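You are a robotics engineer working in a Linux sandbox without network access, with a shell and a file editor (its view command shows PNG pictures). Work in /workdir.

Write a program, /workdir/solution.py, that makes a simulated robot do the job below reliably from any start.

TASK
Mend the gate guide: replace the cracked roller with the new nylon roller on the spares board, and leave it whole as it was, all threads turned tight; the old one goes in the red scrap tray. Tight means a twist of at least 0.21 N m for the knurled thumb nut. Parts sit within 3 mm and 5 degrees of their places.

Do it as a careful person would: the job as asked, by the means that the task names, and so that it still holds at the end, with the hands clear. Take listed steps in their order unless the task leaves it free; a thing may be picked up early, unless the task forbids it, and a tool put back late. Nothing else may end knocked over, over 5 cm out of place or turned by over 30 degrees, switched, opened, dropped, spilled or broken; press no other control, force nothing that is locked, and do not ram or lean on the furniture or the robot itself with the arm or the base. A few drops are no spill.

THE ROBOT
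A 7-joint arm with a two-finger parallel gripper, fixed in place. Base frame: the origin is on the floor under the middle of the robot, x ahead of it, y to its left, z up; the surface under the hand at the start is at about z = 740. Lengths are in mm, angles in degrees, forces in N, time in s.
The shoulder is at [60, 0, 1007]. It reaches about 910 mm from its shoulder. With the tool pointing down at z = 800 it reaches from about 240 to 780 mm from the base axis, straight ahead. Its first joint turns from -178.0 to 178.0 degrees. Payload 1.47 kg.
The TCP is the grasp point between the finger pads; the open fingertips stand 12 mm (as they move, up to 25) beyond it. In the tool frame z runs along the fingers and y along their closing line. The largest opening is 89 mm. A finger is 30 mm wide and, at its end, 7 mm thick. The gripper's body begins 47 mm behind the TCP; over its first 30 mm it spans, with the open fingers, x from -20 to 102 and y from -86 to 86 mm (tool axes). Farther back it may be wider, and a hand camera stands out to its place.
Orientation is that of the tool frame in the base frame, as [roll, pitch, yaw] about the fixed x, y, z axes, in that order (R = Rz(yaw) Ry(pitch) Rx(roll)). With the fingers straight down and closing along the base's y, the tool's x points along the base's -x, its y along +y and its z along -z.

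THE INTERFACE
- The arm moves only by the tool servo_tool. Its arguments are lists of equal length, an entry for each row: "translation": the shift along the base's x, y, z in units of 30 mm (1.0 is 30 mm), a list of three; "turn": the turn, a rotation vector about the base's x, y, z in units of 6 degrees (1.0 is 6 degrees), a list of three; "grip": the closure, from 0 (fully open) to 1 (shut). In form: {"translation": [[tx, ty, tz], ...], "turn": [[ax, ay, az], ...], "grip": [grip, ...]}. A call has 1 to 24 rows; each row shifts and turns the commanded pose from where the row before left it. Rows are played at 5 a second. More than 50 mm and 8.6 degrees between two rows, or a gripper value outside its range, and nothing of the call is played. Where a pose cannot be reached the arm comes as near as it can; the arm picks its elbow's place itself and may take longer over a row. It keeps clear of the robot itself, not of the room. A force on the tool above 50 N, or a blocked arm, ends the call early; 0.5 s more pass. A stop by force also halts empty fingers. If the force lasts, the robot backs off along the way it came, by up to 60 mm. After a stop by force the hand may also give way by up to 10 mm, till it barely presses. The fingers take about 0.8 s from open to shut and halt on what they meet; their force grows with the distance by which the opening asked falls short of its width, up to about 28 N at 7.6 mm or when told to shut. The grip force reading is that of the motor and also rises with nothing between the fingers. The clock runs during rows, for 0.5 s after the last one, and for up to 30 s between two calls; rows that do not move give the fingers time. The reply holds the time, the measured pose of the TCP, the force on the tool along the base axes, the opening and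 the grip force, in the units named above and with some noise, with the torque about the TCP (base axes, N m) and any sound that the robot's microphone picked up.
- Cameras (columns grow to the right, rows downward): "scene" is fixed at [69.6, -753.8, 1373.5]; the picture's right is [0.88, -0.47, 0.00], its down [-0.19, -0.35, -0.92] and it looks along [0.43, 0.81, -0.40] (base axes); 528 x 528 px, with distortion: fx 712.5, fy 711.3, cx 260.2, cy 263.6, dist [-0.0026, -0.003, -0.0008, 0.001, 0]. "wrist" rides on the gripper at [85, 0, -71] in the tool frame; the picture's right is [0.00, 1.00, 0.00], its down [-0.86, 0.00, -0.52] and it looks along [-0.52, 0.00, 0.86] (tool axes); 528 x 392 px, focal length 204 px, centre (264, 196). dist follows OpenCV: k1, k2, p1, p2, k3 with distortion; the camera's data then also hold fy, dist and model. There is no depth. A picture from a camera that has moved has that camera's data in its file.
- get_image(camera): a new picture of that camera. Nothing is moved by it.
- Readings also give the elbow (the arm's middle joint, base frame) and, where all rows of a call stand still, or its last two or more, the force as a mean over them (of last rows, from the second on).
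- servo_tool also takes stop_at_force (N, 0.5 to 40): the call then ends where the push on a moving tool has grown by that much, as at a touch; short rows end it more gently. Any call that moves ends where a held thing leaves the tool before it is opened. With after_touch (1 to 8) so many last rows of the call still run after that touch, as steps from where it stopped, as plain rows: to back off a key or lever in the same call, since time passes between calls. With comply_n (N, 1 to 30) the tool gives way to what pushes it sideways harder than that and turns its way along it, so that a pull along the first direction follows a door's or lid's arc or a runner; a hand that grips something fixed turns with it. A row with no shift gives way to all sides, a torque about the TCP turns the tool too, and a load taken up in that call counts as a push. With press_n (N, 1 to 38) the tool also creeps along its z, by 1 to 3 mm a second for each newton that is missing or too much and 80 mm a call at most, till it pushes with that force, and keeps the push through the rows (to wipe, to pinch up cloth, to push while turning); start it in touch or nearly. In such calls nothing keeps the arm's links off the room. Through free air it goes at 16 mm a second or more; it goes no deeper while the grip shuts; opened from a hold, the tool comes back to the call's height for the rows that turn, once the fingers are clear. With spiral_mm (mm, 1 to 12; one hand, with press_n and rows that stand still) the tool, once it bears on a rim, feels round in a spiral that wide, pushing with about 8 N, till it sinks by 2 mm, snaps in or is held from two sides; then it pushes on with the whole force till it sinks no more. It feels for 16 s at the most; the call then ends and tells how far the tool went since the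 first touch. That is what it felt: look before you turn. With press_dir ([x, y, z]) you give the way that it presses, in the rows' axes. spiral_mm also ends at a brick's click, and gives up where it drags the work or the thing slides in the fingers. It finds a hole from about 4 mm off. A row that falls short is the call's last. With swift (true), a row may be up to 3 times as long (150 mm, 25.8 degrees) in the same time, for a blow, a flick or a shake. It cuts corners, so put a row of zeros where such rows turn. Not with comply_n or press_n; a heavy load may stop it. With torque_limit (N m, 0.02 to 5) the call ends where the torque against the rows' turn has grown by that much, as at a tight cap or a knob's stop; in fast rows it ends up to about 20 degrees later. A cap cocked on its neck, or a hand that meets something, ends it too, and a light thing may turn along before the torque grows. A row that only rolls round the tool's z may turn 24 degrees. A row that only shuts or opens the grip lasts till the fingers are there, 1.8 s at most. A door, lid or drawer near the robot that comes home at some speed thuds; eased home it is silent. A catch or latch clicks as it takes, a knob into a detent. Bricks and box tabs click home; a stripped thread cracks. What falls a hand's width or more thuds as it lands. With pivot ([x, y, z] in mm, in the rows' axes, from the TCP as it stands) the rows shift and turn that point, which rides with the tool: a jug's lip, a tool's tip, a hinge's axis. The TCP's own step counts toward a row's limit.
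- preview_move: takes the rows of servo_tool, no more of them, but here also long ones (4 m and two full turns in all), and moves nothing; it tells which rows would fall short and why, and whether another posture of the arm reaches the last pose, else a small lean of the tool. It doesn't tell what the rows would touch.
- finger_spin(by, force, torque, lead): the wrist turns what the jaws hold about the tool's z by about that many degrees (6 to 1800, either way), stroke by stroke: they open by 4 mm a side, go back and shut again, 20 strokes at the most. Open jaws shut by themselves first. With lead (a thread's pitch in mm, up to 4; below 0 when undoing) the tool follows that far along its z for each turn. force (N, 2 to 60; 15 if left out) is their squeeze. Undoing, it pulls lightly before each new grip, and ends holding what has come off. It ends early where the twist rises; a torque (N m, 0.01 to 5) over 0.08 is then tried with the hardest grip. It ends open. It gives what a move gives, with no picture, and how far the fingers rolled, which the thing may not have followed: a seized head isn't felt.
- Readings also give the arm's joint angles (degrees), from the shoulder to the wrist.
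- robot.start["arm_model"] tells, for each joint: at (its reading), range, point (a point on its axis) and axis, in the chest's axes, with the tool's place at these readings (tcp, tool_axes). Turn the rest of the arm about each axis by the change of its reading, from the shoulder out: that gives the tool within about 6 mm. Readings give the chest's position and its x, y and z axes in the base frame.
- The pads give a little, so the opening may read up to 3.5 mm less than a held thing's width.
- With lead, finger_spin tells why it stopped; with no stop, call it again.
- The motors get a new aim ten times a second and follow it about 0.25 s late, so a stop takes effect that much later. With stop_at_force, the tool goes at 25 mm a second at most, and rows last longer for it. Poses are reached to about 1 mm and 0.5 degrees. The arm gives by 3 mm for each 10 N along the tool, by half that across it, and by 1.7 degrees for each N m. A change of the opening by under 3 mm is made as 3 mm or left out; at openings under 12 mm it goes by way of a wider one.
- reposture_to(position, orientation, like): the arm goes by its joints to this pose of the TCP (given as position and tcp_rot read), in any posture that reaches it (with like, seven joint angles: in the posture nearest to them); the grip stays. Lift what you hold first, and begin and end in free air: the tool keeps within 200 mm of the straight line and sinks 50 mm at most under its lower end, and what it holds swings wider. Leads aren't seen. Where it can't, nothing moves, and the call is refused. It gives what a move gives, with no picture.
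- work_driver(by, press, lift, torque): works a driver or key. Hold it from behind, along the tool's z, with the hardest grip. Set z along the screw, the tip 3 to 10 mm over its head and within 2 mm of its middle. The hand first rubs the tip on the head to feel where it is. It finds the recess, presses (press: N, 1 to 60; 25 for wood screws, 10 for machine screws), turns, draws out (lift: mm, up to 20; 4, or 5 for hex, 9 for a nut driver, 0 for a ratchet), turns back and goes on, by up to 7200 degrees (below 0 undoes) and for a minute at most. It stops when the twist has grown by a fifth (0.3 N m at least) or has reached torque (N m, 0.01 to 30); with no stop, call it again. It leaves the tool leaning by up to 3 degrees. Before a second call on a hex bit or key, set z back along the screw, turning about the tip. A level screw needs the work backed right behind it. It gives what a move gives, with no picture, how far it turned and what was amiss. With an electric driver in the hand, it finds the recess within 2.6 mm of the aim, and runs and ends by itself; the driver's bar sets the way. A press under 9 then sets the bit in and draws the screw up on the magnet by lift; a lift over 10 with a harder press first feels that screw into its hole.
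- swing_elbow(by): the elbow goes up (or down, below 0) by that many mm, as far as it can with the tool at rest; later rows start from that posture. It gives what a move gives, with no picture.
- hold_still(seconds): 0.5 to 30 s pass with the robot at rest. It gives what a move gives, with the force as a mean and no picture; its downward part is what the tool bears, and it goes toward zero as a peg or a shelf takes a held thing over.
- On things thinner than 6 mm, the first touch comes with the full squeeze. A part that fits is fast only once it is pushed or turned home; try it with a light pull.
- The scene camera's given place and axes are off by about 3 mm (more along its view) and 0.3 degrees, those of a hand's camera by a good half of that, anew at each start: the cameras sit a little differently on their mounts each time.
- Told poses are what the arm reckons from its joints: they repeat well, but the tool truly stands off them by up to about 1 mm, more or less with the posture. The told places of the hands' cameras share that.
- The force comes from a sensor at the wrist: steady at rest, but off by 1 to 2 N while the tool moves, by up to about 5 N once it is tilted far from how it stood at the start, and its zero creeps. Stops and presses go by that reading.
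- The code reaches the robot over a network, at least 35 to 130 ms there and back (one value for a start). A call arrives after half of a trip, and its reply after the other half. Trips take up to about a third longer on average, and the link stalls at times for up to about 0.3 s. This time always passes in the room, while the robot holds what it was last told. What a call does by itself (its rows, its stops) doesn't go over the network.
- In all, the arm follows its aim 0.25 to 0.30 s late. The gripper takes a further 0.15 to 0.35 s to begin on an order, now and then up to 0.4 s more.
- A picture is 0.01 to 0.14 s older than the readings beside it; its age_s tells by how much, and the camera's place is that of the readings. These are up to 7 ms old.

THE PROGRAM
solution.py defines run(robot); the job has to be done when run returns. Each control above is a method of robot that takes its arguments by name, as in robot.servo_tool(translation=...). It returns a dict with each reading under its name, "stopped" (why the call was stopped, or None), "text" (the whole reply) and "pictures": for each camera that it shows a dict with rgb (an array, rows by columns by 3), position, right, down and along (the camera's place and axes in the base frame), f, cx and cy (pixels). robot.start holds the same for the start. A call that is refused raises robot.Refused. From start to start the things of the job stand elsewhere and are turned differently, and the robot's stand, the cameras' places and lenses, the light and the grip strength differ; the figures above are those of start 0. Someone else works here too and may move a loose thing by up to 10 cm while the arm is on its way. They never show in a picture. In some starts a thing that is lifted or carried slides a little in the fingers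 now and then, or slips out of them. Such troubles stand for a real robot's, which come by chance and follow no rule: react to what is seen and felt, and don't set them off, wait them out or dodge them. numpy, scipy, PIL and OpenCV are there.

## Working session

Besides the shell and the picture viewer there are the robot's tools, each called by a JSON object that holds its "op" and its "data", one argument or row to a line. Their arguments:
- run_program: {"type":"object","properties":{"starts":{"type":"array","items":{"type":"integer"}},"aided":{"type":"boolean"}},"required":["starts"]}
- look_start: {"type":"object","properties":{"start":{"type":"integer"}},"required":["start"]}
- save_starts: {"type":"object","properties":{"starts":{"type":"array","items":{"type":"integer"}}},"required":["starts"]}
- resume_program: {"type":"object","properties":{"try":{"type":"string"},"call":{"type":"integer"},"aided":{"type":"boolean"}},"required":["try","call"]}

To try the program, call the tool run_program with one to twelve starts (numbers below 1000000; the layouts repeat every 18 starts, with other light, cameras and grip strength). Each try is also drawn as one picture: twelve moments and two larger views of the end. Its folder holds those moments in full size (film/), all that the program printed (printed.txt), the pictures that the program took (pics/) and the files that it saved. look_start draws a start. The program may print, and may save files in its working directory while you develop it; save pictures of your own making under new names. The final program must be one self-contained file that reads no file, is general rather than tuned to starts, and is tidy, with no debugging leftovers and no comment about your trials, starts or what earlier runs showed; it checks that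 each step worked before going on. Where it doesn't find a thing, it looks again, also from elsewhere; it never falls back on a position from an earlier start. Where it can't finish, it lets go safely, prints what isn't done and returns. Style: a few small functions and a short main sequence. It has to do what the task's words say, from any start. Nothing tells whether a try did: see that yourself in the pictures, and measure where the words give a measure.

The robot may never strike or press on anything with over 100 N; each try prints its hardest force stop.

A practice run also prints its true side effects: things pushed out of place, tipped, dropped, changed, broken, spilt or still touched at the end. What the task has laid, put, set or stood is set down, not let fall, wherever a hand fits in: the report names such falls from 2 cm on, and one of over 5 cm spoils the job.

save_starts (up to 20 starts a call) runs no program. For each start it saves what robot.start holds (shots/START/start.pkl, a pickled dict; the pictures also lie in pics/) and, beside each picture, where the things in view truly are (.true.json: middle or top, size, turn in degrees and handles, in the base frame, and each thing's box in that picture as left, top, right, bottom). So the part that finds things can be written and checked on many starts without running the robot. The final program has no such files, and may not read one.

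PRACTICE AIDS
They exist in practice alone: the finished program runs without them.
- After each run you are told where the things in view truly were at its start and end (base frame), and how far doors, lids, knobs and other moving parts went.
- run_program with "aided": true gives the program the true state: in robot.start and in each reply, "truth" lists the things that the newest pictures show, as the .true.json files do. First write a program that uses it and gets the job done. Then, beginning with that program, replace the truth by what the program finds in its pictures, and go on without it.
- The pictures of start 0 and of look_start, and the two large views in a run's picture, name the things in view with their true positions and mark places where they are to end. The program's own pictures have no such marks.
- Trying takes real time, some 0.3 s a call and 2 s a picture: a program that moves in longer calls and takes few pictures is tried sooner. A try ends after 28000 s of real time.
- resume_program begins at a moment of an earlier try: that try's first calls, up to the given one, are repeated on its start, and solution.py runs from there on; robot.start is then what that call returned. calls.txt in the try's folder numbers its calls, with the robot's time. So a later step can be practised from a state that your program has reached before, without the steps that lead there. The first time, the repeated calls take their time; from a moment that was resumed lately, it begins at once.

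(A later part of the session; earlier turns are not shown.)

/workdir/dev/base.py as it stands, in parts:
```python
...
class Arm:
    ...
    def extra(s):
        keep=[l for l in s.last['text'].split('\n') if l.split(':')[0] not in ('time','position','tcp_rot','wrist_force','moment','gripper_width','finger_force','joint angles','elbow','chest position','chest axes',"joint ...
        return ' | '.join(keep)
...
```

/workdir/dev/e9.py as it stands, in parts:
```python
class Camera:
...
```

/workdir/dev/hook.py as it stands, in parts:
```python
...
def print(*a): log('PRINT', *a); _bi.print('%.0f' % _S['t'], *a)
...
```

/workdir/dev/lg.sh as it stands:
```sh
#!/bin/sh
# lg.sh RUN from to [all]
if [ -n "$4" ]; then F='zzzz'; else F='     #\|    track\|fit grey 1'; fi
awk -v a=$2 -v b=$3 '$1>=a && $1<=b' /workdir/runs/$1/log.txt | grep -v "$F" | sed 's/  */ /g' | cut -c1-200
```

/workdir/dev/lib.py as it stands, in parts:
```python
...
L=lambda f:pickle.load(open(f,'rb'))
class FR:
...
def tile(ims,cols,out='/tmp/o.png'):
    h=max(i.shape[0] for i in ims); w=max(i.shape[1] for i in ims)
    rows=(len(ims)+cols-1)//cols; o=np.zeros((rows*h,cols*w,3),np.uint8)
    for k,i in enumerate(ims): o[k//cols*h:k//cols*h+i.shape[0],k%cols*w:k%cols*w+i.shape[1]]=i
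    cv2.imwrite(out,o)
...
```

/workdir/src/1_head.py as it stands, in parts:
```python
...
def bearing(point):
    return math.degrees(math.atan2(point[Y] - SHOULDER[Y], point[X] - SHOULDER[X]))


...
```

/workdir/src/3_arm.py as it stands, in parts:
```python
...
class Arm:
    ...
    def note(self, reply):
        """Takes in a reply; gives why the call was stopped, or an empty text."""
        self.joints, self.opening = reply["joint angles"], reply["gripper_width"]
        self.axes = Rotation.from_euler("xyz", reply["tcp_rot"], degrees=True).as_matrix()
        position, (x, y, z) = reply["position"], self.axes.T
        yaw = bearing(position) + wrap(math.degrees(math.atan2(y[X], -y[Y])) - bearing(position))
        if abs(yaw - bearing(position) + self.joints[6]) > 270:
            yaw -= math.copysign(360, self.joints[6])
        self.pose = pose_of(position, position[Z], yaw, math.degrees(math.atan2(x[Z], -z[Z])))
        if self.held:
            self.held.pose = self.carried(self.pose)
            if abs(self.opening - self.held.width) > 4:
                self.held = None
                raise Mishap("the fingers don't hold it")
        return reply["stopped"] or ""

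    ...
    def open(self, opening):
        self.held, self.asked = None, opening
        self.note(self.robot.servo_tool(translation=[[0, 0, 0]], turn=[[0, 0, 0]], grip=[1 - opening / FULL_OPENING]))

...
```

{"op": "run_program", "data": {
  "starts": [18,20,21,22,24,25,26,27,29,31,32,33],
  "aided": true
}}

```text
start 18: the program ran to its end; ended at 146 s after 86 calls; force stops 0; side effects: none; picture: runs/021_start18/film.png
truly, at the start (base frame, mm): gate guide base middle [610.0, 250.0, 789.0], turned -60.0 degrees; nylon roller middle [587.0, 289.0, 786.0], turned -60.0 degrees; roller spacer middle [587.0, 289.0, 812.0], turned -60.0 degrees; nylon roller middle [633.0, 547.0, 775.0], turned -29.0 degrees; roller spacer middle [632.0, 211.0, 812.0], turned -60.0 degrees; guide bridge middle [610.0, 250.0, 823.0], turned -60.0 degrees; knurled thumb nut middle [587.0, 289.0, 835.0], turned -60.0 degrees; knurled thumb nut middle [632.0, 211.0, 835.0], turned -60.0 degrees; cracked roller middle [632.0, 211.0, 786.0], turned -60.0 degrees; guide scrap top [664.0, 22.0, 744.0], turned -82.0 degrees
truly, at the end (base frame, mm): gate guide base middle [610.0, 250.0, 789.0], turned -60.0 degrees; nylon roller middle [587.0, 289.0, 786.0], turned -60.0 degrees; roller spacer middle [587.0, 289.0, 812.0], turned -60.0 degrees; nylon roller middle [633.0, 547.0, 775.0], turned -29.0 degrees; roller spacer middle [632.0, 211.0, 812.0], turned -60.0 degrees; guide bridge middle [610.0, 250.0, 823.0], turned -60.0 degrees; knurled thumb nut middle [587.0, 289.0, 835.0], turned -60.0 degrees; knurled thumb nut middle [632.0, 211.0, 835.0], turned -60.0 degrees; cracked roller middle [632.0, 211.0, 786.0], turned -60.0 degrees; guide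 scrap top [664.0, 22.0, 744.0], turned -82.0 degrees
33 find the guide: the guide isn't to be seen
64 find the guide: the guide isn't to be seen
92 find the guide: the guide isn't to be seen
118 find the guide: the guide isn't to be seen
143 find the guide: the guide isn't to be seen
146 Not done: find the guide; find the scrap tray; find the new roller; take off the thumb nut; take off the thumb nut; take off the bridge; take off the spacer; put the cracked roller in the scrap tray; put on the new roller; put on the spacer; put on the bridge; put on the thumb nut; put on the thumb nut

start 20: the program ran to its end; ended at 1220 s after 359 calls; force stops 0; side effects: none; picture: runs/021_start20/film.png
truly, at the start (base frame, mm): gate guide base middle [506.0, 410.0, 789.0], turned -87.0 degrees; nylon roller middle [503.0, 455.0, 786.0], turned -87.0 degrees; roller spacer middle [503.0, 455.0, 812.0], turned -87.0 degrees; nylon roller middle [611.0, 574.0, 760.0], turned -171.0 degrees; roller spacer middle [508.0, 365.0, 812.0], turned -87.0 degrees; guide bridge middle [506.0, 410.0, 823.0], turned -87.0 degrees; knurled thumb nut middle [503.0, 455.0, 835.0], turned -87.0 degrees; knurled thumb nut middle [508.0, 365.0, 835.0], turned -87.0 degrees; cracked roller middle [508.0, 365.0, 786.0], turned -87.0 degrees; guide scrap top [592.0, 160.0, 744.0], turned -78.0 degrees; red scrap tray middle [592.0, 160.0, 757.0], turned -78.0 degrees
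truly, at the end (base frame, mm): gate guide base middle [504.0, 410.0, 789.0], turned -87.0 degrees; nylon roller middle [502.0, 455.0, 786.0], turned -87.0 degrees; roller spacer middle [502.0, 455.0, 812.0], turned -87.0 degrees; nylon roller middle [506.0, 365.0, 786.0], turned 167.0 degrees; roller spacer middle [506.0, 365.0, 812.0], turned -116.0 degrees; guide bridge middle [503.0, 410.0, 823.0], turned -87.0 degrees; knurled thumb nut middle [501.0, 455.0, 835.0], turned 150.0 degrees; knurled thumb nut middle [506.0, 365.0, 835.0], turned 150.0 degrees; cracked roller middle [593.0, 161.0, 764.0], turned -86.0 degrees; guide scrap top [592.0, 160.0, 744.0], turned -78.0 degrees; red scrap tray middle [592.0, 160.0, 757.0], turned -78.0 degrees
1220 The gate guide is mended.

start 21: the program ran to its end; ended at 1380 s after 429 calls; force stops 0; side effects: none; picture: runs/021_start21/film.png
truly, at the start (base frame, mm): gate guide base middle [548.0, 259.0, 789.0], turned -109.0 degrees; nylon roller middle [562.0, 302.0, 786.0], turned -109.0 degrees; roller spacer middle [562.0, 302.0, 812.0], turned -109.0 degrees; nylon roller middle [540.0, 460.0, 775.0], turned 0.0 degrees; roller spacer middle [533.0, 217.0, 812.0], turned -109.0 degrees; guide bridge middle [548.0, 259.0, 823.0], turned -109.0 degrees; knurled thumb nut middle [562.0, 302.0, 835.0], turned -109.0 degrees; knurled thumb nut middle [533.0, 217.0, 835.0], turned -109.0 degrees; cracked roller middle [533.0, 217.0, 786.0], turned -109.0 degrees; guide scrap top [623.0, -27.0, 744.0], turned -63.0 degrees; red scrap tray middle [623.0, -27.0, 757.0], turned -63.0 degrees
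truly, at the end (base frame, mm): gate guide base middle [546.0, 258.0, 789.0], turned -109.0 degrees; nylon roller middle [561.0, 301.0, 786.0], turned -109.0 degrees; roller spacer middle [561.0, 301.0, 812.0], turned -109.0 degrees; nylon roller middle [532.0, 216.0, 786.0], turned 0.0 degrees; roller spacer middle [532.0, 216.0, 812.0], turned -109.0 degrees; guide bridge middle [546.0, 258.0, 823.0], turned -108.0 degrees; knurled thumb nut middle [561.0, 301.0, 835.0], turned -9.0 degrees; knurled thumb nut middle [532.0, 216.0, 835.0], turned -113.0 degrees; cracked roller middle [622.0, -26.0, 764.0], turned -109.0 degrees; guide scrap top [623.0, -27.0, 744.0], turned -63.0 degrees; red scrap tray middle [623.0, -27.0, 757.0], turned -63.0 degrees
820 put on the bridge: the fingers don't hold it
876 put on the bridge: the fingers don't hold it
1380 The gate guide is mended.

start 22: the program ran to its end; ended at 1488 s after 473 calls; force stops 0; side effects: none; picture: runs/021_start22/film.png
truly, at the start (base frame, mm): gate guide base middle [534.0, 249.0, 789.0], turned -106.0 degrees; nylon roller middle [547.0, 293.0, 786.0], turned -106.0 degrees; roller spacer middle [547.0, 293.0, 812.0], turned -106.0 degrees; nylon roller middle [518.0, 543.0, 775.0], turned 48.0 degrees; roller spacer middle [522.0, 206.0, 812.0], turned -106.0 degrees; guide bridge middle [534.0, 249.0, 823.0], turned -106.0 degrees; knurled thumb nut middle [547.0, 293.0, 835.0], turned -106.0 degrees; knurled thumb nut middle [522.0, 206.0, 835.0], turned -106.0 degrees; cracked roller middle [522.0, 206.0, 786.0], turned -106.0 degrees; guide scrap top [576.0, -35.0, 744.0], turned -71.0 degrees; red scrap tray middle [576.0, -35.0, 757.0], turned -71.0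 degrees; leaflet middle [800.0, 260.0, 873.0], turned -90.0 degrees; spares board middle [590.0, 520.0, 747.0], turned -90.0 degrees
truly, at the end (base frame, mm): gate guide base middle [535.0, 248.0, 789.0], turned -106.0 degrees; nylon roller middle [547.0, 292.0, 786.0], turned -106.0 degrees; roller spacer middle [547.0, 292.0, 812.0], turned -106.0 degrees; nylon roller middle [523.0, 205.0, 786.0], turned 58.0 degrees; roller spacer middle [522.0, 205.0, 812.0], turned -106.0 degrees; guide bridge middle [535.0, 248.0, 823.0], turned -106.0 degrees; knurled thumb nut middle [547.0, 292.0, 835.0], turned -20.0 degrees; knurled thumb nut middle [522.0, 205.0, 835.0], turned 64.0 degrees; cracked roller middle [577.0, -35.0, 764.0], turned -106.0 degrees; guide scrap top [576.0, -35.0, 744.0], turned -71.0 degrees; red scrap tray middle [576.0, -35.0, 757.0], turned -71.0 degrees
792 put on the new roller: the fingers don't hold it
879 put on the new roller: it has moved
1488 The gate guide is mended.

start 24: the program ran to its end; ended at 1230 s after 371 calls; force stops 0; side effects: none; picture: runs/021_start24/film.png
truly, at the start (base frame, mm): gate guide base middle [595.0, 207.0, 789.0], turned -126.0 degrees; nylon roller middle [621.0, 243.0, 786.0], turned -126.0 degrees; roller spacer middle [621.0, 243.0, 812.0], turned -126.0 degrees; nylon roller middle [574.0, 523.0, 775.0], turned 46.0 degrees; roller spacer middle [568.0, 171.0, 812.0], turned -126.0 degrees; guide bridge middle [595.0, 207.0, 823.0], turned -126.0 degrees; knurled thumb nut middle [621.0, 243.0, 835.0], turned -126.0 degrees; knurled thumb nut middle [568.0, 171.0, 835.0], turned -126.0 degrees; cracked roller middle [568.0, 171.0, 786.0], turned -126.0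 degrees; guide scrap top [613.0, -14.0, 744.0], turned -76.0 degrees; red scrap tray middle [613.0, -14.0, 757.0], turned -76.0 degrees
truly, at the end (base frame, mm): gate guide base middle [595.0, 206.0, 789.0], turned -126.0 degrees; nylon roller middle [622.0, 243.0, 786.0], turned -126.0 degrees; roller spacer middle [622.0, 243.0, 812.0], turned -126.0 degrees; nylon roller middle [569.0, 170.0, 786.0], turned 47.0 degrees; roller spacer middle [569.0, 169.0, 812.0], turned -126.0 degrees; guide bridge middle [596.0, 206.0, 823.0], turned -126.0 degrees; knurled thumb nut middle [622.0, 243.0, 835.0], turned -28.0 degrees; knurled thumb nut middle [569.0, 170.0, 835.0], turned 171.0 degrees; cracked roller middle [614.0, -14.0, 764.0], turned -126.0 degrees; guide scrap top [613.0, -14.0, 744.0], turned -76.0 degrees; red scrap tray middle [613.0, -14.0, 757.0], turned -76.0 degrees
1230 The gate guide is mended.

start 25: the program ran to its end; ended at 73 s after 87 calls; force stops 0; side effects: none; picture: runs/021_start25/film.png
truly, at the start (base frame, mm): gate guide base middle [498.0, 334.0, 789.0], turned -76.0 degrees; nylon roller middle [487.0, 378.0, 786.0], turned -76.0 degrees; roller spacer middle [487.0, 378.0, 812.0], turned -76.0 degrees; nylon roller middle [539.0, 507.0, 775.0], turned 167.0 degrees; roller spacer middle [508.0, 291.0, 812.0], turned -76.0 degrees; guide bridge middle [498.0, 334.0, 823.0], turned -76.0 degrees; knurled thumb nut middle [487.0, 378.0, 835.0], turned -76.0 degrees; knurled thumb nut middle [508.0, 291.0, 835.0], turned -76.0 degrees; cracked roller middle [508.0, 291.0, 786.0], turned -76.0 degrees; guide scrap top [569.0, 10.0, 744.0], turned -97.0 degrees
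truly, at the end (base frame, mm): gate guide base middle [498.0, 334.0, 789.0], turned -76.0 degrees; nylon roller middle [487.0, 378.0, 786.0], turned -76.0 degrees; roller spacer middle [487.0, 378.0, 812.0], turned -76.0 degrees; nylon roller middle [539.0, 507.0, 775.0], turned 167.0 degrees; roller spacer middle [508.0, 291.0, 812.0], turned -76.0 degrees; guide bridge middle [498.0, 334.0, 823.0], turned -76.0 degrees; knurled thumb nut middle [487.0, 378.0, 835.0], turned -76.0 degrees; knurled thumb nut middle [508.0, 291.0, 835.0], turned -76.0 degrees; cracked roller middle [508.0, 291.0, 786.0], turned -76.0 degrees; guide scrap top [569.0, 10.0, 744.0], turned -97.0 degrees
20 find the guide: the guide isn't to be seen
32 find the guide: the guide isn't to be seen
45 find the guide: the guide isn't to be seen
58 find the guide: the guide isn't to be seen
71 find the guide: the guide isn't to be seen
72 Not done: find the guide; find the scrap tray; find the new roller; take off the thumb nut; take off the thumb nut; take off the bridge; take off the spacer; put the cracked roller in the scrap tray; put on the new roller; put on the spacer; put on the bridge; put on the thumb nut; put on the thumb nut

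start 26: the program ran to its end; ended at 1273 s after 414 calls; force stops 0; side effects: none; picture: runs/021_start26/film.png
truly, at the start (base frame, mm): gate guide base middle [578.0, 247.0, 789.0], turned -74.0 degrees; nylon roller middle [565.0, 290.0, 786.0], turned -74.0 degrees; roller spacer middle [565.0, 290.0, 812.0], turned -74.0 degrees; nylon roller middle [602.0, 484.0, 775.0], turned 148.0 degrees; roller spacer middle [590.0, 203.0, 812.0], turned -74.0 degrees; guide bridge middle [578.0, 247.0, 823.0], turned -74.0 degrees; knurled thumb nut middle [565.0, 290.0, 835.0], turned -74.0 degrees; knurled thumb nut middle [590.0, 203.0, 835.0], turned -74.0 degrees; cracked roller middle [590.0, 203.0, 786.0], turned -74.0 degrees; guide scrap top [661.0, 28.0, 744.0], turned -91.0 degrees; red scrap tray middle [661.0, 28.0, 757.0], turned -91.0 degrees
truly, at the end (base frame, mm): gate guide base middle [579.0, 247.0, 789.0], turned -74.0 degrees; nylon roller middle [567.0, 290.0, 786.0], turned -74.0 degrees; roller spacer middle [567.0, 290.0, 812.0], turned -74.0 degrees; nylon roller middle [592.0, 204.0, 786.0], turned 108.0 degrees; roller spacer middle [592.0, 204.0, 812.0], turned -74.0 degrees; guide bridge middle [580.0, 246.0, 823.0], turned 106.0 degrees; knurled thumb nut middle [567.0, 290.0, 835.0], turned -56.0 degrees; knurled thumb nut middle [592.0, 204.0, 835.0], turned -74.0 degrees; cracked roller middle [663.0, 29.0, 764.0], turned -74.0 degrees; guide scrap top [661.0, 28.0, 744.0], turned -91.0 degrees; red scrap tray middle [661.0, 28.0, 757.0], turned -91.0 degrees
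1273 The gate guide is mended.

start 27: the program ran to its end; ended at 147 s after 86 calls; force stops 0; side effects: none; picture: runs/021_start27/film.png
truly, at the start (base frame, mm): gate guide base middle [584.0, 320.0, 789.0], turned -95.0 degrees; nylon roller middle [588.0, 365.0, 786.0], turned -95.0 degrees; roller spacer middle [588.0, 365.0, 812.0], turned -95.0 degrees; nylon roller middle [590.0, 668.0, 775.0], turned 22.0 degrees; roller spacer middle [580.0, 275.0, 812.0], turned -95.0 degrees; guide bridge middle [584.0, 320.0, 823.0], turned -95.0 degrees; knurled thumb nut middle [588.0, 365.0, 835.0], turned -95.0 degrees; knurled thumb nut middle [580.0, 275.0, 835.0], turned -95.0 degrees; cracked roller middle [580.0, 275.0, 786.0], turned -95.0 degrees
truly, at the end (base frame, mm): gate guide base middle [584.0, 320.0, 789.0], turned -95.0 degrees; nylon roller middle [588.0, 365.0, 786.0], turned -95.0 degrees; roller spacer middle [588.0, 365.0, 812.0], turned -95.0 degrees; nylon roller middle [590.0, 668.0, 775.0], turned 22.0 degrees; roller spacer middle [580.0, 275.0, 812.0], turned -95.0 degrees; guide bridge middle [584.0, 320.0, 823.0], turned -95.0 degrees; knurled thumb nut middle [588.0, 365.0, 835.0], turned -95.0 degrees; knurled thumb nut middle [580.0, 275.0, 835.0], turned -95.0 degrees; cracked roller middle [580.0, 275.0, 786.0], turned -95.0 degrees
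32 find the guide: the guide isn't to be seen
63 find the guide: the guide isn't to be seen
93 find the guide: the guide isn't to be seen
119 find the guide: the guide isn't to be seen
145 find the guide: the guide isn't to be seen
147 Not done: find the guide; find the scrap tray; find the new roller; take off the thumb nut; take off the thumb nut; take off the bridge; take off the spacer; put the cracked roller in the scrap tray; put on the new roller; put on the spacer; put on the bridge; put on the thumb nut; put on the thumb nut

start 29: the program ran to its end; ended at 1361 s after 410 calls; force stops 0; side effects: none; picture: runs/021_start29/film.png
truly, at the start (base frame, mm): gate guide base middle [667.0, 157.0, 789.0], turned -54.0 degrees; nylon roller middle [641.0, 193.0, 786.0], turned -54.0 degrees; roller spacer middle [641.0, 193.0, 812.0], turned -54.0 degrees; nylon roller middle [750.0, 433.0, 775.0], turned 1.0 degrees; roller spacer middle [694.0, 121.0, 812.0], turned -54.0 degrees; guide bridge middle [667.0, 157.0, 823.0], turned -54.0 degrees; knurled thumb nut middle [641.0, 193.0, 835.0], turned -54.0 degrees; knurled thumb nut middle [694.0, 121.0, 835.0], turned -54.0 degrees; cracked roller middle [694.0, 121.0, 786.0], turned -54.0 degrees; guide scrap top [692.0, -71.0, 744.0], turned -97.0 degrees; red scrap tray middle [692.0, -71.0, 757.0], turned -97.0 degrees
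truly, at the end (base frame, mm): gate guide base middle [667.0, 157.0, 789.0], turned -54.0 degrees; nylon roller middle [641.0, 193.0, 786.0], turned -54.0 degrees; roller spacer middle [641.0, 193.0, 812.0], turned -54.0 degrees; nylon roller middle [694.0, 121.0, 786.0], turned -41.0 degrees; roller spacer middle [694.0, 121.0, 812.0], turned -54.0 degrees; guide bridge middle [668.0, 157.0, 823.0], turned 126.0 degrees; knurled thumb nut middle [641.0, 193.0, 835.0], turned 37.0 degrees; knurled thumb nut middle [694.0, 121.0, 835.0], turned -91.0 degrees; cracked roller middle [692.0, -70.0, 764.0], turned -54.0 degrees; guide scrap top [692.0, -71.0, 744.0], turned -97.0 degrees; red scrap tray middle [692.0, -71.0, 757.0], turned -97.0 degrees
1360 The gate guide is mended.

start 31: the program ran to its end; ended at 1285 s after 393 calls; force stops 0; side effects: none; picture: runs/021_start31/film.png
truly, at the start (base frame, mm): gate guide base middle [542.0, 311.0, 789.0], turned -121.0 degrees; nylon roller middle [565.0, 350.0, 786.0], turned -121.0 degrees; roller spacer middle [565.0, 350.0, 812.0], turned -121.0 degrees; nylon roller middle [613.0, 530.0, 775.0], turned 27.0 degrees; roller spacer middle [519.0, 272.0, 812.0], turned -121.0 degrees; guide bridge middle [542.0, 311.0, 823.0], turned -121.0 degrees; knurled thumb nut middle [565.0, 350.0, 835.0], turned -121.0 degrees; knurled thumb nut middle [519.0, 272.0, 835.0], turned -121.0 degrees; cracked roller middle [519.0, 272.0, 786.0], turned -121.0 degrees; guide scrap top [595.0, 23.0, 744.0], turned -77.0 degrees; red scrap tray middle [595.0, 23.0, 757.0], turned -77.0 degrees
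truly, at the end (base frame, mm): gate guide base middle [540.0, 311.0, 789.0], turned -121.0 degrees; nylon roller middle [563.0, 350.0, 786.0], turned -121.0 degrees; roller spacer middle [563.0, 350.0, 812.0], turned -121.0 degrees; nylon roller middle [517.0, 273.0, 786.0], turned 34.0 degrees; roller spacer middle [517.0, 272.0, 812.0], turned -121.0 degrees; guide bridge middle [540.0, 312.0, 823.0], turned -121.0 degrees; knurled thumb nut middle [563.0, 350.0, 835.0], turned -91.0 degrees; knurled thumb nut middle [517.0, 272.0, 835.0], turned 179.0 degrees; cracked roller middle [595.0, 24.0, 764.0], turned -120.0 degrees; guide scrap top [595.0, 23.0, 744.0], turned -77.0 degrees; red scrap tray middle [595.0, 23.0, 757.0], turned -77.0 degrees
1285 The gate guide is mended.

start 32: the program ran to its end; ended at 1332 s after 421 calls; force stops 0; side effects: none; picture: runs/021_start32/film.png
truly, at the start (base frame, mm): gate guide base middle [540.0, -393.0, 789.0], turned -154.0 degrees; nylon roller middle [580.0, -374.0, 786.0], turned -154.0 degrees; roller spacer middle [580.0, -374.0, 812.0], turned -154.0 degrees; nylon roller middle [655.0, -218.0, 775.0], turned 158.0 degrees; roller spacer middle [499.0, -413.0, 812.0], turned -154.0 degrees; guide bridge middle [540.0, -393.0, 823.0], turned -154.0 degrees; knurled thumb nut middle [580.0, -374.0, 835.0], turned -154.0 degrees; knurled thumb nut middle [499.0, -413.0, 835.0], turned -154.0 degrees; cracked roller middle [499.0, -413.0, 786.0], turned -154.0 degrees
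truly, at the end (base frame, mm): gate guide base middle [540.0, -396.0, 789.0], turned -153.0 degrees; nylon roller middle [580.0, -375.0, 786.0], turned -153.0 degrees; roller spacer middle [580.0, -375.0, 812.0], turned -153.0 degrees; nylon roller middle [500.0, -416.0, 786.0], turned 157.0 degrees; roller spacer middle [500.0, -416.0, 812.0], turned -155.0 degrees; guide bridge middle [539.0, -396.0, 823.0], turned -153.0 degrees; knurled thumb nut middle [580.0, -375.0, 835.0], turned -139.0 degrees; knurled thumb nut middle [500.0, -416.0, 835.0], turned -26.0 degrees; cracked roller middle [409.0, -580.0, 764.0], turned -154.0 degrees; guide scrap top [407.0, -578.0, 744.0], turned -145.0 degrees
1332 The gate guide is mended.

start 33: the program ran to its end; ended at 1589 s after 529 calls; force stops 0; side effects: none; picture: runs/021_start33/film.png
truly, at the start (base frame, mm): gate guide base middle [658.0, 283.0, 789.0], turned -97.0 degrees; nylon roller middle [664.0, 328.0, 786.0], turned -97.0 degrees; roller spacer middle [664.0, 328.0, 812.0], turned -97.0 degrees; nylon roller middle [726.0, 565.0, 775.0], turned -35.0 degrees; roller spacer middle [652.0, 239.0, 812.0], turned -97.0 degrees; guide bridge middle [658.0, 283.0, 823.0], turned -97.0 degrees; knurled thumb nut middle [664.0, 328.0, 835.0], turned -97.0 degrees; knurled thumb nut middle [652.0, 239.0, 835.0], turned -97.0 degrees; cracked roller middle [652.0, 239.0, 786.0], turned -97.0 degrees; red scrap tray middle [664.0, -30.0, 757.0], turned -77.0 degrees
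truly, at the end (base frame, mm): gate guide base middle [657.0, 283.0, 789.0], turned -97.0 degrees; nylon roller middle [663.0, 328.0, 786.0], turned -97.0 degrees; roller spacer middle [663.0, 328.0, 812.0], turned -97.0 degrees; nylon roller middle [652.0, 239.0, 786.0], turned -83.0 degrees; roller spacer middle [651.0, 239.0, 812.0], turned -66.0 degrees; guide bridge middle [657.0, 283.0, 823.0], turned -97.0 degrees; knurled thumb nut middle [663.0, 328.0, 835.0], turned 116.0 degrees; knurled thumb nut middle [652.0, 239.0, 835.0], turned -84.0 degrees; cracked roller middle [664.0, -29.0, 764.0], turned -97.0 degrees; guide scrap top [664.0, -31.0, 744.0], turned -77.0 degrees
786 put on the new roller: the fingers don't hold it
1012 put on the spacer: it has moved
1589 The gate guide is mended.
```

```bash
cd /workdir && python3 dev/rep.py runs/021_* | cut -c1-420; for s in 18 25 27; do dev/lg.sh 021_start$s 0 33 | head -14;  done; cat dev/lib.py; python3 - <<'E'
exec(open('/workdir/dev/lib.py').read())
ims=[]
for s in (18,25,27):
    for n in (0,1):
        x=L(f'/workdir/runs/021_start{s}/p%03d.pkl'%n); print(s,x['wood']); ims.append(x['rgb'][:,:,::-1].copy())
tile(ims,2)
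E
```

```text
021_start18 like>=0.00 !32.6  find the guide: the guide isn't to be seen! !63.5  find the guide: the guide isn't to be seen! !92.3  find the guide: the guide isn't to be seen! !117.9  find the guide: the guide isn't to be seen! !143.4  find the guide: the guide isn't to be seen! !145.6  Not done: find the guide; find the scrap tray; find the new roller; take o!
021_start20 like>=0.87 (-1.4) (0.06) (0.00) -850 (2.77) -850 (5.98) -490H (0.49) -850 (3.00) -850 (5.87) -490H new:1 (0.08) spa:1 (0.53) bri:1 (-0.2) thu:1 1110 (3.36) 1084T 40 (-0.0) thu:1 646 REPOST (5.53) 1140 (1.55) 384T 40 (0.16) !1220.0  The gate guide is mended.!
021_start21 like>=0.92 (-0.5) (0.68) (0.35) -870 (2.83) -870 (5.70) -690H (0.01) -840 (2.89) -870 (5.87) -572<it turns too hard, or the strokes slip, at about 0.43 N m> (7.39) -330H new:1 (0.23) spa:1 REPOST (1.39) !820.3  put on the bridge: the fingers don't hold it! !876.5  put on the bridge: the fingers don't hold it! bri:1 (1.53) thu:1 1130 (3.51) 1058T 40 (-0.6) thu:1 1110 (3.42) 1071T 40 (-0.3) !1380.1  The gat
021_start22 like>=0.89 (-0.1) (1.26) (0.05) -870 (3.09) -860 (6.25) -680H (-0.2) -860 (2.63) -860 (5.46) -790 (7.41) -200<it turns too hard, or the strokes slip, at about 0.43 N m> (7.28) -320H !791.9  put on the new roller: the fingers don't hold it! REPOST !879.1  put on the new roller: it has moved! new:1 (0.41) spa:2 (1.68) bri:1 (2.49) thu:1 1130 (3.63) 1041T 40 (0.16) thu:1 1110 (3.28) 1059T 40 (-0.4) !1488.3  
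021_start24 like>=0.88 (-0.5) (1.57) (-0.6) -870 (2.17) -870 (4.95) -690H (0.41) -880 (3.35) -880 (6.25) -520H new:4 (0.19) spa:1 (1.36) bri:3 (1.03) thu:1 1090 (2.60) 1070T 40 (-0.8) thu:1 1100 (3.94) 1063T 40 (0.19) !1229.9  The gate guide is mended.!
021_start25 like>=0.00 !19.7  find the guide: the guide isn't to be seen! !32.5  find the guide: the guide isn't to be seen! !45.2  find the guide: the guide isn't to be seen! !58.0  find the guide: the guide isn't to be seen! !70.8  find the guide: the guide isn't to be seen! !72.5  Not done: find the guide; find the scrap tray; find the new roller; take o!
021_start26 like>=0.92 (-1.1) (0.38) (0.19) -830 (2.52) -830 (5.62) -650H (0.14) -820 (2.68) -820 (5.53) -640H new:3 (-1.1) spa:4 (0.97) bri:2 (1.40) thu:1 1140 (3.51) 1032T 40 (0.38) thu:2 1150 (3.79) 1035T 40 (0.32) !1273.3  The gate guide is mended.!
021_start27 like>=0.00 !32.0  find the guide: the guide isn't to be seen! !63.3  find the guide: the guide isn't to be seen! !92.8  find the guide: the guide isn't to be seen! !118.8  find the guide: the guide isn't to be seen! !144.8  find the guide: the guide isn't to be seen! !146.8  Not done: find the guide; find the scrap tray; find the new roller; take o!
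021_start29 like>=0.90 (-1.9) (0.05) (0.46) -950 (3.69) -960 (6.91) -420H (0.08) -970 (3.48) -970 (6.91) -474<it turns too hard, or the strokes slip, at about 0.42 N m> (7.79) -250H REPOST new:1 (-0.7) spa:1 (0.81) bri:3 (-0.6) thu:1 1000 (4.39) 1010 (1.11) 178T 21T (0.45) thu:1 1010 (4.61) 1010 (0.63) 163T 40 (0.01) !1360.5  The gate guide is mended.!
021_start31 like>=0.93 REPOST (-0.8) (1.97) (0.42) -870 (2.47) -870 (5.79) -690H (-0.0) -880 (2.86) -880 (5.98) -520H new:1 (-0.8) spa:1 (1.08) bri:1 (-0.0) thu:1 1090 (3.27) 1100 (-0.0) 1T 40 (0.51) thu:1 1090 (3.82) 1039T 40 (-0.0) !1284.9  The gate guide is mended.!
021_start32 like>=0.86 (-1.2) (0.71) (0.34) -830 (2.78) -830 (5.53) -650H (-0.1) -830 (2.83) -830 (5.85) -717 (7.44) -110H new:5 (0.36) spa:2 (1.28) bri:7 (1.83) thu:1 1140 (3.52) 1044T 20T (-0.2) thu:1 1150 (3.19) 1078 (-0.2) 1T 40 (-0.1) !1332.2  The gate guide is mended.!
021_start33 like>=0.87 (-0.8) (0.18) (-0.2) -840 (2.43) -830 (5.39) -830H (0.07) -830 (2.91) -830 (5.89) -650H !785.6  put on the new roller: the fingers don't hold it! FIND916.7[446, 109, 760, 78, 90]/[448.0, 110.0, 760.0, 90] FIND953.0[480, 90, 760, 0, 0]/[482.0, 91.0, 761.0, 178] new:1 (-0.5) !1012.2  put on the spacer: it has moved! spa:1 (0.55) bri:1 (-0.0) thu:1 1120 (3.23) 1043T 19T (-0.7) thu:1 1130 (3.54) 10
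 0.0 > survey 
 6.0 pic 0 overview call 4
 6.0 < patches guide = ([203.65 319.39 746. 156. 0. ]) cpu 0.1
 6.0 fit grey 3 from [203.65 319.39 746. -24. 0. ] by [ 0.56 6.53 0. 23.12 0. ] q 0.29 
 11.5 pic 1 overview call 7
 11.5 < patches guide = ([-36.64 344.52 746. 12. 0. ]) cpu 0.1
 11.5 fit grey 3 from [-36.64 344.52 746. 192. 0. ] by [ 14.66 9.25 0. -12.79 0. ] q 0.16 
 17.0 pic 2 overview call 10
 17.0 < patches guide = ([-158.1 271.72 746. 72. 0. ]) cpu 0.2
 17.0 fit grey 3 from [-158.1 271.72 746. 72. 0. ] by [ -3.43 -8.09 0. -12.3 0. ] q 0.12 
 27.0 pic 3 overview call 14
 27.0 < patches guide = () cpu 0.2
 32.6 pic 4 overview call 17
 32.6 < patches guide = () cpu 0.2
 0.0 > survey 
 5.8 pic 0 overview call 4
 5.8 < patches guide = ([ 99.96 348.51 746. 174. 0. ]) cpu 0.1
 5.8 fit grey 3 from [ 99.96 348.51 746. -6. 0. ] by [1.5 6.56 0. 6.24 0. ] q 0.31 
 11.4 pic 1 overview call 7
 11.4 < patches guide = ([-146.05 305.14 746. 48. 0. ]) cpu 0.2
 11.4 fit grey 3 from [-146.05 305.14 746. 48. 0. ] by [ 3.15 5.96 0. -4.2 0. ] q 0.17 
 13.6 pic 2 overview call 10
 13.6 < patches guide = ([-146.33 304. 746. 48. 0. ]) cpu 0.1
 13.6 fit grey 3 from [-146.33 304. 746. 48. 0. ] by [ 0.06 4.05 0. -3.54 0. ] q 0.16 
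 16.7 pic 3 overview call 14
 16.7 < patches guide = () cpu 0.1
 19.7 pic 4 overview call 18
 19.7 < patches guide = () cpu 0.1
 0.0 > survey 
 5.8 pic 0 overview call 4
 5.8 < patches guide = () cpu 0.2
 11.4 pic 1 overview call 7
 11.4 < patches guide = ([-95.49 325.63 746. 42. 0. ]) cpu 0.1
 11.4 fit grey 3 from [-95.49 325.63 746. 42. 0. ] by [ 0.03 -2.84 0. 3.59 0. ] q 0.25 
 16.5 pic 2 overview call 10
 16.5 < patches guide = ([-154.54 265.05 746. 66. 0. ]) cpu 0.1
 16.5 fit grey 3 from [-154.54 265.05 746. 66. 0. ] by [ -3.2 -10.92 0. 7.03 0. ] q 0.11 
 26.4 pic 3 overview call 14
 26.4 < patches guide = () cpu 0.2
 32.0 pic 4 overview call 17
 32.0 < patches guide = () cpu 0.1
 32.0 PRINT find the guide: the guide isn't to be seen
import pickle,glob,time,sys
exec(''.join(open(f).read() for f in sorted(glob.glob('/workdir/src/[1-9]_*.py'))))
np.set_printoptions(precision=2,suppress=True,linewidth=220)
L=lambda f:pickle.load(open(f,'rb'))
class FR:
    def __init__(s,n): s.start=L(f'/workdir/shots/{n}/start.pkl')
def overlay(pic,data,items,S=4,pad=15):
    im=cv2.resize(data['rgb'],None,fx=S,fy=S,interpolation=cv2.INTER_CUBIC)[:,:,::-1].copy(); allp=[]
    for solid,col,pose in items:
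        pts,n,e,off=pic.trace(solid,col,pose,3); at=pic.project(placed(pts,pose)); allp.append(pic.project(placed(solid,pose)))
        for a,b in zip(at,e):
            cv2.circle(im,tuple(((a+.5)*S).astype(int)),1,(0,255,0),-1)
            if np.isfinite(b[0]): cv2.circle(im,tuple(((b+.5)*S).astype(int)),1,(0,0,255),-1)
    if not allp: return im
    allp=np.vstack(allp); lo=np.maximum((allp.min(0)-pad)*S,0).astype(int); hi=((allp.max(0)+pad)*S).astype(int)
    return im[lo[1]:hi[1],lo[0]:hi[0]]
def tile(ims,cols,out='/tmp/o.png'):
    h=max(i.shape[0] for i in ims); w=max(i.shape[1] for i in ims)
    rows=(len(ims)+cols-1)//cols; o=np.zeros((rows*h,cols*w,3),np.uint8)
    for k,i in enumerate(ims): o[k//cols*h:k//cols*h+i.shape[0],k%cols*w:k%cols*w+i.shape[1]]=i
    cv2.imwrite(out,o)
def saved(f):
    x=L(f); cam=Camera.__new__(Camera); cam.mount=x['mount']; cam.wood=x['wood']; return Picture(cam,x,x['w']),x
18 [1.17 1.02 0.81]
18 [1.17 1.02 0.81]
25 [1.16 1.01 0.83]
25 [1.16 1.01 0.83]
27 [1.19 1.02 0.79]
27 [1.19 1.02 0.79]
```

View /tmp/o.png

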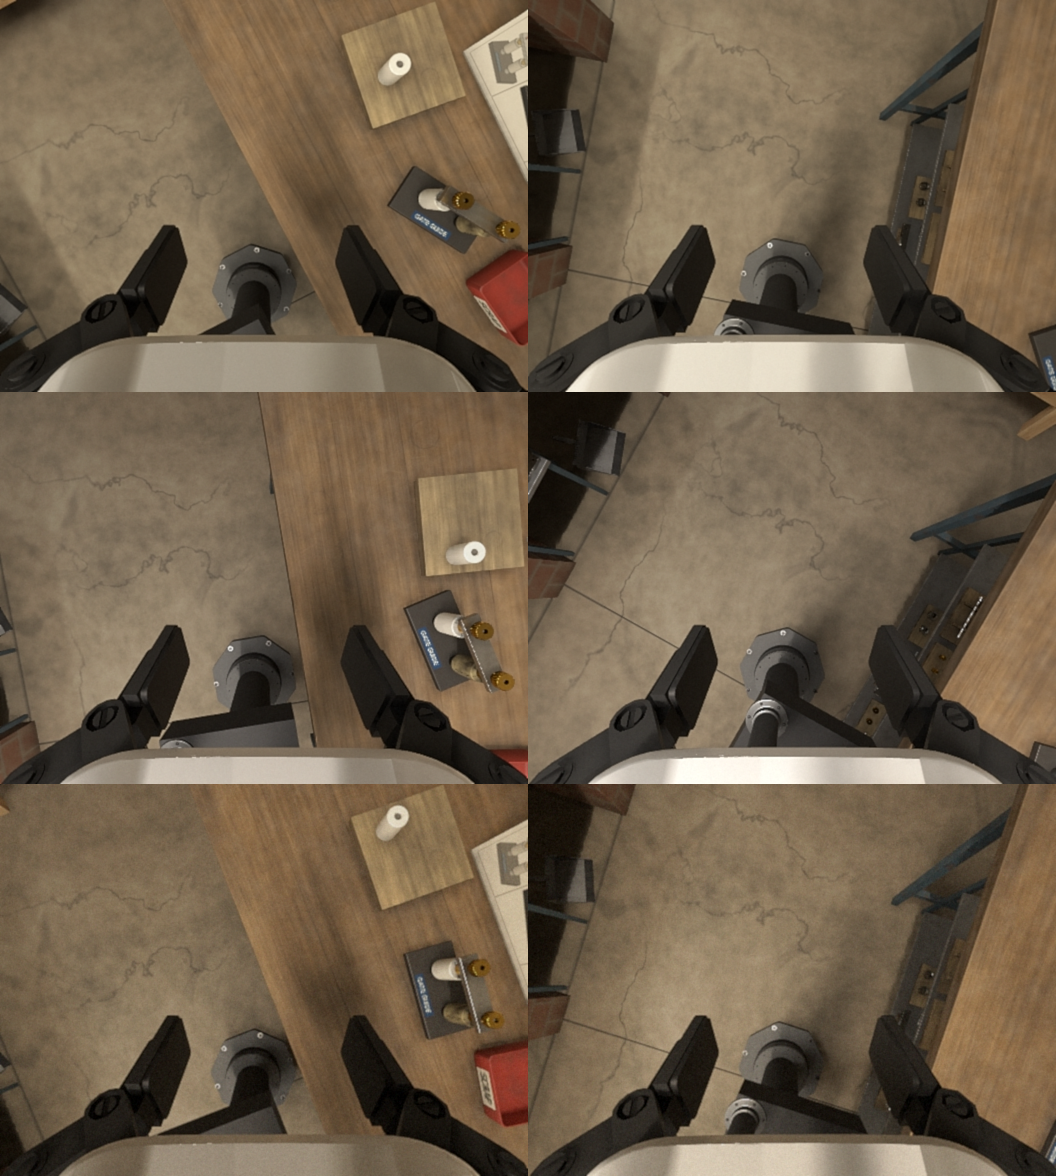

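{"op": "save_starts", "data": {
  "starts": [100,101,102,103,104,105,106,107,108,109,110,111,112,113,114,115,116,117,118,119]
}}

```text
shots/100: start.pkl, pics/000_scene.true.json, pics/000_wrist.true.json
shots/101: start.pkl, pics/000_scene.true.json, pics/000_wrist.true.json
shots/102: start.pkl, pics/000_scene.true.json, pics/000_wrist.true.json
shots/103: start.pkl, pics/000_scene.true.json, pics/000_wrist.true.json
shots/104: start.pkl, pics/000_scene.true.json, pics/000_wrist.true.json
shots/105: start.pkl, pics/000_scene.true.json, pics/000_wrist.true.json
shots/106: start.pkl, pics/000_scene.true.json, pics/000_wrist.true.json
shots/107: start.pkl, pics/000_scene.true.json, pics/000_wrist.true.json
shots/108: start.pkl, pics/000_scene.true.json, pics/000_wrist.true.json
shots/109: start.pkl, pics/000_scene.true.json, pics/000_wrist.true.json
shots/110: start.pkl, pics/000_scene.true.json, pics/000_wrist.true.json
shots/111: start.pkl, pics/000_scene.true.json, pics/000_wrist.true.json
shots/112: start.pkl, pics/000_scene.true.json, pics/000_wrist.true.json
shots/113: start.pkl, pics/000_scene.true.json, pics/000_wrist.true.json
shots/114: start.pkl, pics/000_scene.true.json, pics/000_wrist.true.json
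shots/115: start.pkl, pics/000_scene.true.json, pics/000_wrist.true.json
shots/116: start.pkl, pics/000_scene.true.json, pics/000_wrist.true.json
shots/117: start.pkl, pics/000_scene.true.json, pics/000_wrist.true.json
shots/118: start.pkl, pics/000_scene.true.json, pics/000_wrist.true.json
shots/119: start.pkl, pics/000_scene.true.json, pics/000_wrist.true.json
```

{"op": "save_starts", "data": {
  "starts": [120,121,122,123,124,125,126,127,128,129,130,131,132,133,134,135,136,137,138,139]
}}

```text
shots/120: start.pkl, pics/000_scene.true.json, pics/000_wrist.true.json
shots/121: start.pkl, pics/000_scene.true.json, pics/000_wrist.true.json
shots/122: start.pkl, pics/000_scene.true.json, pics/000_wrist.true.json
shots/123: start.pkl, pics/000_scene.true.json, pics/000_wrist.true.json
shots/124: start.pkl, pics/000_scene.true.json, pics/000_wrist.true.json
shots/125: start.pkl, pics/000_scene.true.json, pics/000_wrist.true.json
shots/126: start.pkl, pics/000_scene.true.json, pics/000_wrist.true.json
shots/127: start.pkl, pics/000_scene.true.json, pics/000_wrist.true.json
shots/128: start.pkl, pics/000_scene.true.json, pics/000_wrist.true.json
shots/129: start.pkl, pics/000_scene.true.json, pics/000_wrist.true.json
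shots/130: start.pkl, pics/000_scene.true.json, pics/000_wrist.true.json
shots/131: start.pkl, pics/000_scene.true.json, pics/000_wrist.true.json
shots/132: start.pkl, pics/000_scene.true.json, pics/000_wrist.true.json
shots/133: start.pkl, pics/000_scene.true.json, pics/000_wrist.true.json
shots/134: start.pkl, pics/000_scene.true.json, pics/000_wrist.true.json
shots/135: start.pkl, pics/000_scene.true.json, pics/000_wrist.true.json
shots/136: start.pkl, pics/000_scene.true.json, pics/000_wrist.true.json
shots/137: start.pkl, pics/000_scene.true.json, pics/000_wrist.true.json
shots/138: start.pkl, pics/000_scene.true.json, pics/000_wrist.true.json
shots/139: start.pkl, pics/000_scene.true.json, pics/000_wrist.true.json
```

```bash
cd /workdir && ls shots | tr '\n' ' '; python3 - <<'E'
exec(open('/workdir/dev/lib.py').read())
import json
ims=[];ims2=[]
for n in range(100,140):
    r=FR(n); s=r.start; c=Camera(s)
    T=json.load(open(f'shots/{n}/pics/000_scene.true.json')); T=T if isinstance(T,list) else T.get('things',T)
    g=[t for t in T if 'base' in t['name']]
    sc=s['pictures']['scene']
    print(n,n%18,np.round(s['position']),'rot',np.round(s['tcp_rot']),'b %.0f'%bearing(s['position']),'gb %.0f'%(bearing(g[0]['centre']) if g else 999),c.wood,'f %.0f'%s['pictures']['wrist']['f'],s['pictures']['wrist']['rgb'].shape[:2],np.round(s['chest position']))
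    im=cv2.resize(s['pictures']['wrist']['rgb'][:,:,::-1],(198,147)); cv2.putText(im,str(n),(5,20),0,0.6,(0,0,255),2); ims.append(im)
tile(ims,8)
E
```

```text
0 1 10 100 101 102 103 104 105 106 107 108 109 11 110 111 112 113 114 115 116 117 118 119 12 120 121 122 123 124 125 126 127 128 129 13 130 131 132 133 134 135 136 137 138 139 14 15 16 17 2 3 4 5 6 7 8 9 100 10 [ 306.  286. 1022.] rot [-180.    0. -180.] b 49 gb 31 [1.18 1.   0.81] f 204 (392, 528) [   0.   -0. 1007.]
101 11 [ 358.  377. 1052.] rot [-180.    0. -180.] b 52 gb 15 [1.32 0.99 0.7 ] f 204 (392, 528) [   0.   -0. 1007.]
102 12 [-112. -442. 1038.] rot [-180.    0.  180.] b -111 gb -68 [1.18 0.99 0.84] f 204 (392, 528) [   0.   -0. 1007.]
103 13 [ 368.  281. 1102.] rot [-180.   -0.  180.] b 42 gb 33 [1.2  0.99 0.81] f 204 (392, 528) [  -0.    0. 1007.]
104 14 [ 378. -250. 1112.] rot [-180.   -0. -180.] b -38 gb -39 [1.27 1.   0.74] f 204 (392, 528) [   0.    0. 1007.]
105 15 [ 385.  370. 1083.] rot [-180.   -0. -180.] b 49 gb 25 [1.2  1.01 0.79] f 204 (392, 528) [  -0.    0. 1007.]
106 16 [ 462.   28. 1016.] rot [ 180.   -0. -180.] b 4 gb 29 [1.28 1.   0.72] f 204 (392, 528) [   0.   -0. 1007.]
107 17 [ 353.  226. 1098.] rot [180.   0. 180.] b 38 gb 37 [1.24 1.   0.76] f 204 (392, 528) [  -0.    0. 1007.]
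108 0 [ 210.  392. 1072.] rot [180.   0. 180.] b 69 gb 24 [1.09 1.01 0.9 ] f 204 (392, 528) [  -0.   -0. 1007.]
109 1 [ 462.   92. 1065.] rot [ 180.    0. -180.] b 13 gb 26 [1.24 1.01 0.75] f 204 (392, 528) [  -0.    0. 1007.]
110 2 [ 236.  364. 1050.] rot [-180.    0.  180.] b 64 gb 43 [1.26 0.99 0.75] f 204 (392, 528) [   0.   -0. 1007.]
111 3 [ 436.  -19. 1076.] rot [-180.    0.  180.] b -3 gb 28 [1.15 1.02 0.82] f 204 (392, 528) [   0.   -0. 1007.]
112 4 [ 241.  381. 1025.] rot [180.   0. 180.] b 65 gb 28 [1.27 1.01 0.73] f 204 (392, 528) [  -0.    0. 1007.]
113 5 [ 453. -251. 1087.] rot [ 180.    0. -180.] b -33 gb -75 [1.23 1.   0.77] f 204 (392, 528) [   0.   -0. 1007.]
114 6 [ 414.  -34. 1122.] rot [-180.    0. -180.] b -6 gb 21 [1.21 1.01 0.79] f 204 (392, 528) [  -0.   -0. 1007.]
115 7 [ 422.  327. 1025.] rot [-180.    0.  180.] b 42 gb 37 [1.18 1.02 0.81] f 204 (392, 528) [  -0.    0. 1007.]
116 8 [ 367.  145. 1040.] rot [ 180.    0. -180.] b 25 gb 25 [1.15 1.03 0.82] f 204 (392, 528) [   0.   -0. 1007.]
117 9 [ 369.  130. 1038.] rot [ 180.    0. -180.] b 23 gb 31 [1.17 0.99 0.83] f 204 (392, 528) [  -0.   -0. 1007.]
118 10 [ 453.   95. 1045.] rot [ 180.    0. -180.] b 14 gb 31 [1.23 1.   0.78] f 204 (392, 528) [   0.   -0. 1007.]
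119 11 [ 204.  294. 1115.] rot [-180.    0.  180.] b 64 gb 15 [1.14 1.02 0.84] f 204 (392, 528) [   0.   -0. 1007.]
120 12 [ -87. -394. 1028.] rot [-180.    0. -180.] b -110 gb -68 [1.21 1.01 0.78] f 204 (392, 528) [  -0.    0. 1007.]
121 13 [ 260.  334. 1122.] rot [-180.    0. -180.] b 59 gb 33 [1.25 1.   0.75] f 204 (392, 528) [  -0.    0. 1007.]
122 14 [  60. -353. 1102.] rot [180.   0. 180.] b -90 gb -39 [1.14 1.02 0.84] f 204 (392, 528) [   0.   -0. 1007.]
123 15 [ 352.  300. 1098.] rot [ 180.    0. -180.] b 46 gb 25 [1.25 1.   0.75] f 204 (392, 528) [   0.   -0. 1007.]
124 16 [ 382. -133. 1122.] rot [ 180.    0. -180.] b -22 gb 29 [1.25 1.   0.75] f 204 (392, 528) [  -0.    0. 1007.]
125 17 [ 243.  267. 1040.] rot [-180.    0. -180.] b 55 gb 37 [1.22 1.02 0.76] f 204 (392, 528) [  -0.   -0. 1007.]
126 0 [ 365.  -21. 1086.] rot [ 180.    0. -180.] b -4 gb 24 [1.21 0.99 0.79] f 204 (392, 528) [   0.   -0. 1007.]
127 1 [ 416. -131. 1042.] rot [ 180.    0. -180.] b -20 gb 26 [1.26 1.01 0.73] f 204 (392, 528) [  -0.    0. 1007.]
128 2 [ 415.  206. 1035.] rot [-180.    0.  180.] b 30 gb 43 [1.26 1.   0.75] f 204 (392, 528) [  -0.    0. 1007.]
129 3 [ 424.  133. 1049.] rot [180.   0. 180.] b 20 gb 28 [1.23 1.01 0.77] f 204 (392, 528) [  -0.    0. 1007.]
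130 4 [ 205.  480. 1118.] rot [ 180.    0. -180.] b 73 gb 28 [1.22 1.02 0.76] f 204 (392, 528) [  -0.    0. 1007.]
131 5 [ 421. -248. 1054.] rot [-180.    0. -180.] b -34 gb -75 [1.21 1.01 0.77] f 204 (392, 528) [   0.    0. 1007.]
132 6 [ 428. -215. 1120.] rot [-180.    0. -180.] b -30 gb 21 [1.2  1.01 0.8 ] f 204 (392, 528) [   0.   -0. 1007.]
133 7 [ 235.  332. 1062.] rot [-180.    0. -180.] b 62 gb 37 [1.19 1.   0.81] f 204 (392, 528) [  -0.   -0. 1007.]
134 8 [ 369.  162. 1035.] rot [-180.   -0. -180.] b 28 gb 25 [1.23 1.   0.77] f 204 (392, 528) [   0.    0. 1007.]
135 9 [ 422.  328. 1021.] rot [ 180.    0. -180.] b 42 gb 31 [1.24 1.   0.76] f 204 (392, 528) [  -0.   -0. 1007.]
136 10 [ 213.  458. 1046.] rot [ 180.    0. -180.] b 72 gb 31 [1.21 1.   0.79] f 204 (392, 528) [   0.    0. 1007.]
137 11 [ 414. -241. 1019.] rot [180.  -0. 180.] b -34 gb 15 [1.26 1.01 0.73] f 204 (392, 528) [   0.    0. 1007.]
138 12 [ 421. -193. 1063.] rot [180.   0. 180.] b -28 gb -68 [1.14 1.03 0.82] f 204 (392, 528) [  -0.   -0. 1007.]
139 13 [ 253.  407. 1055.] rot [-180.    0. -180.] b 65 gb 33 [1.22 1.03 0.75] f 204 (392, 528) [  -0.    0. 1007.]
```

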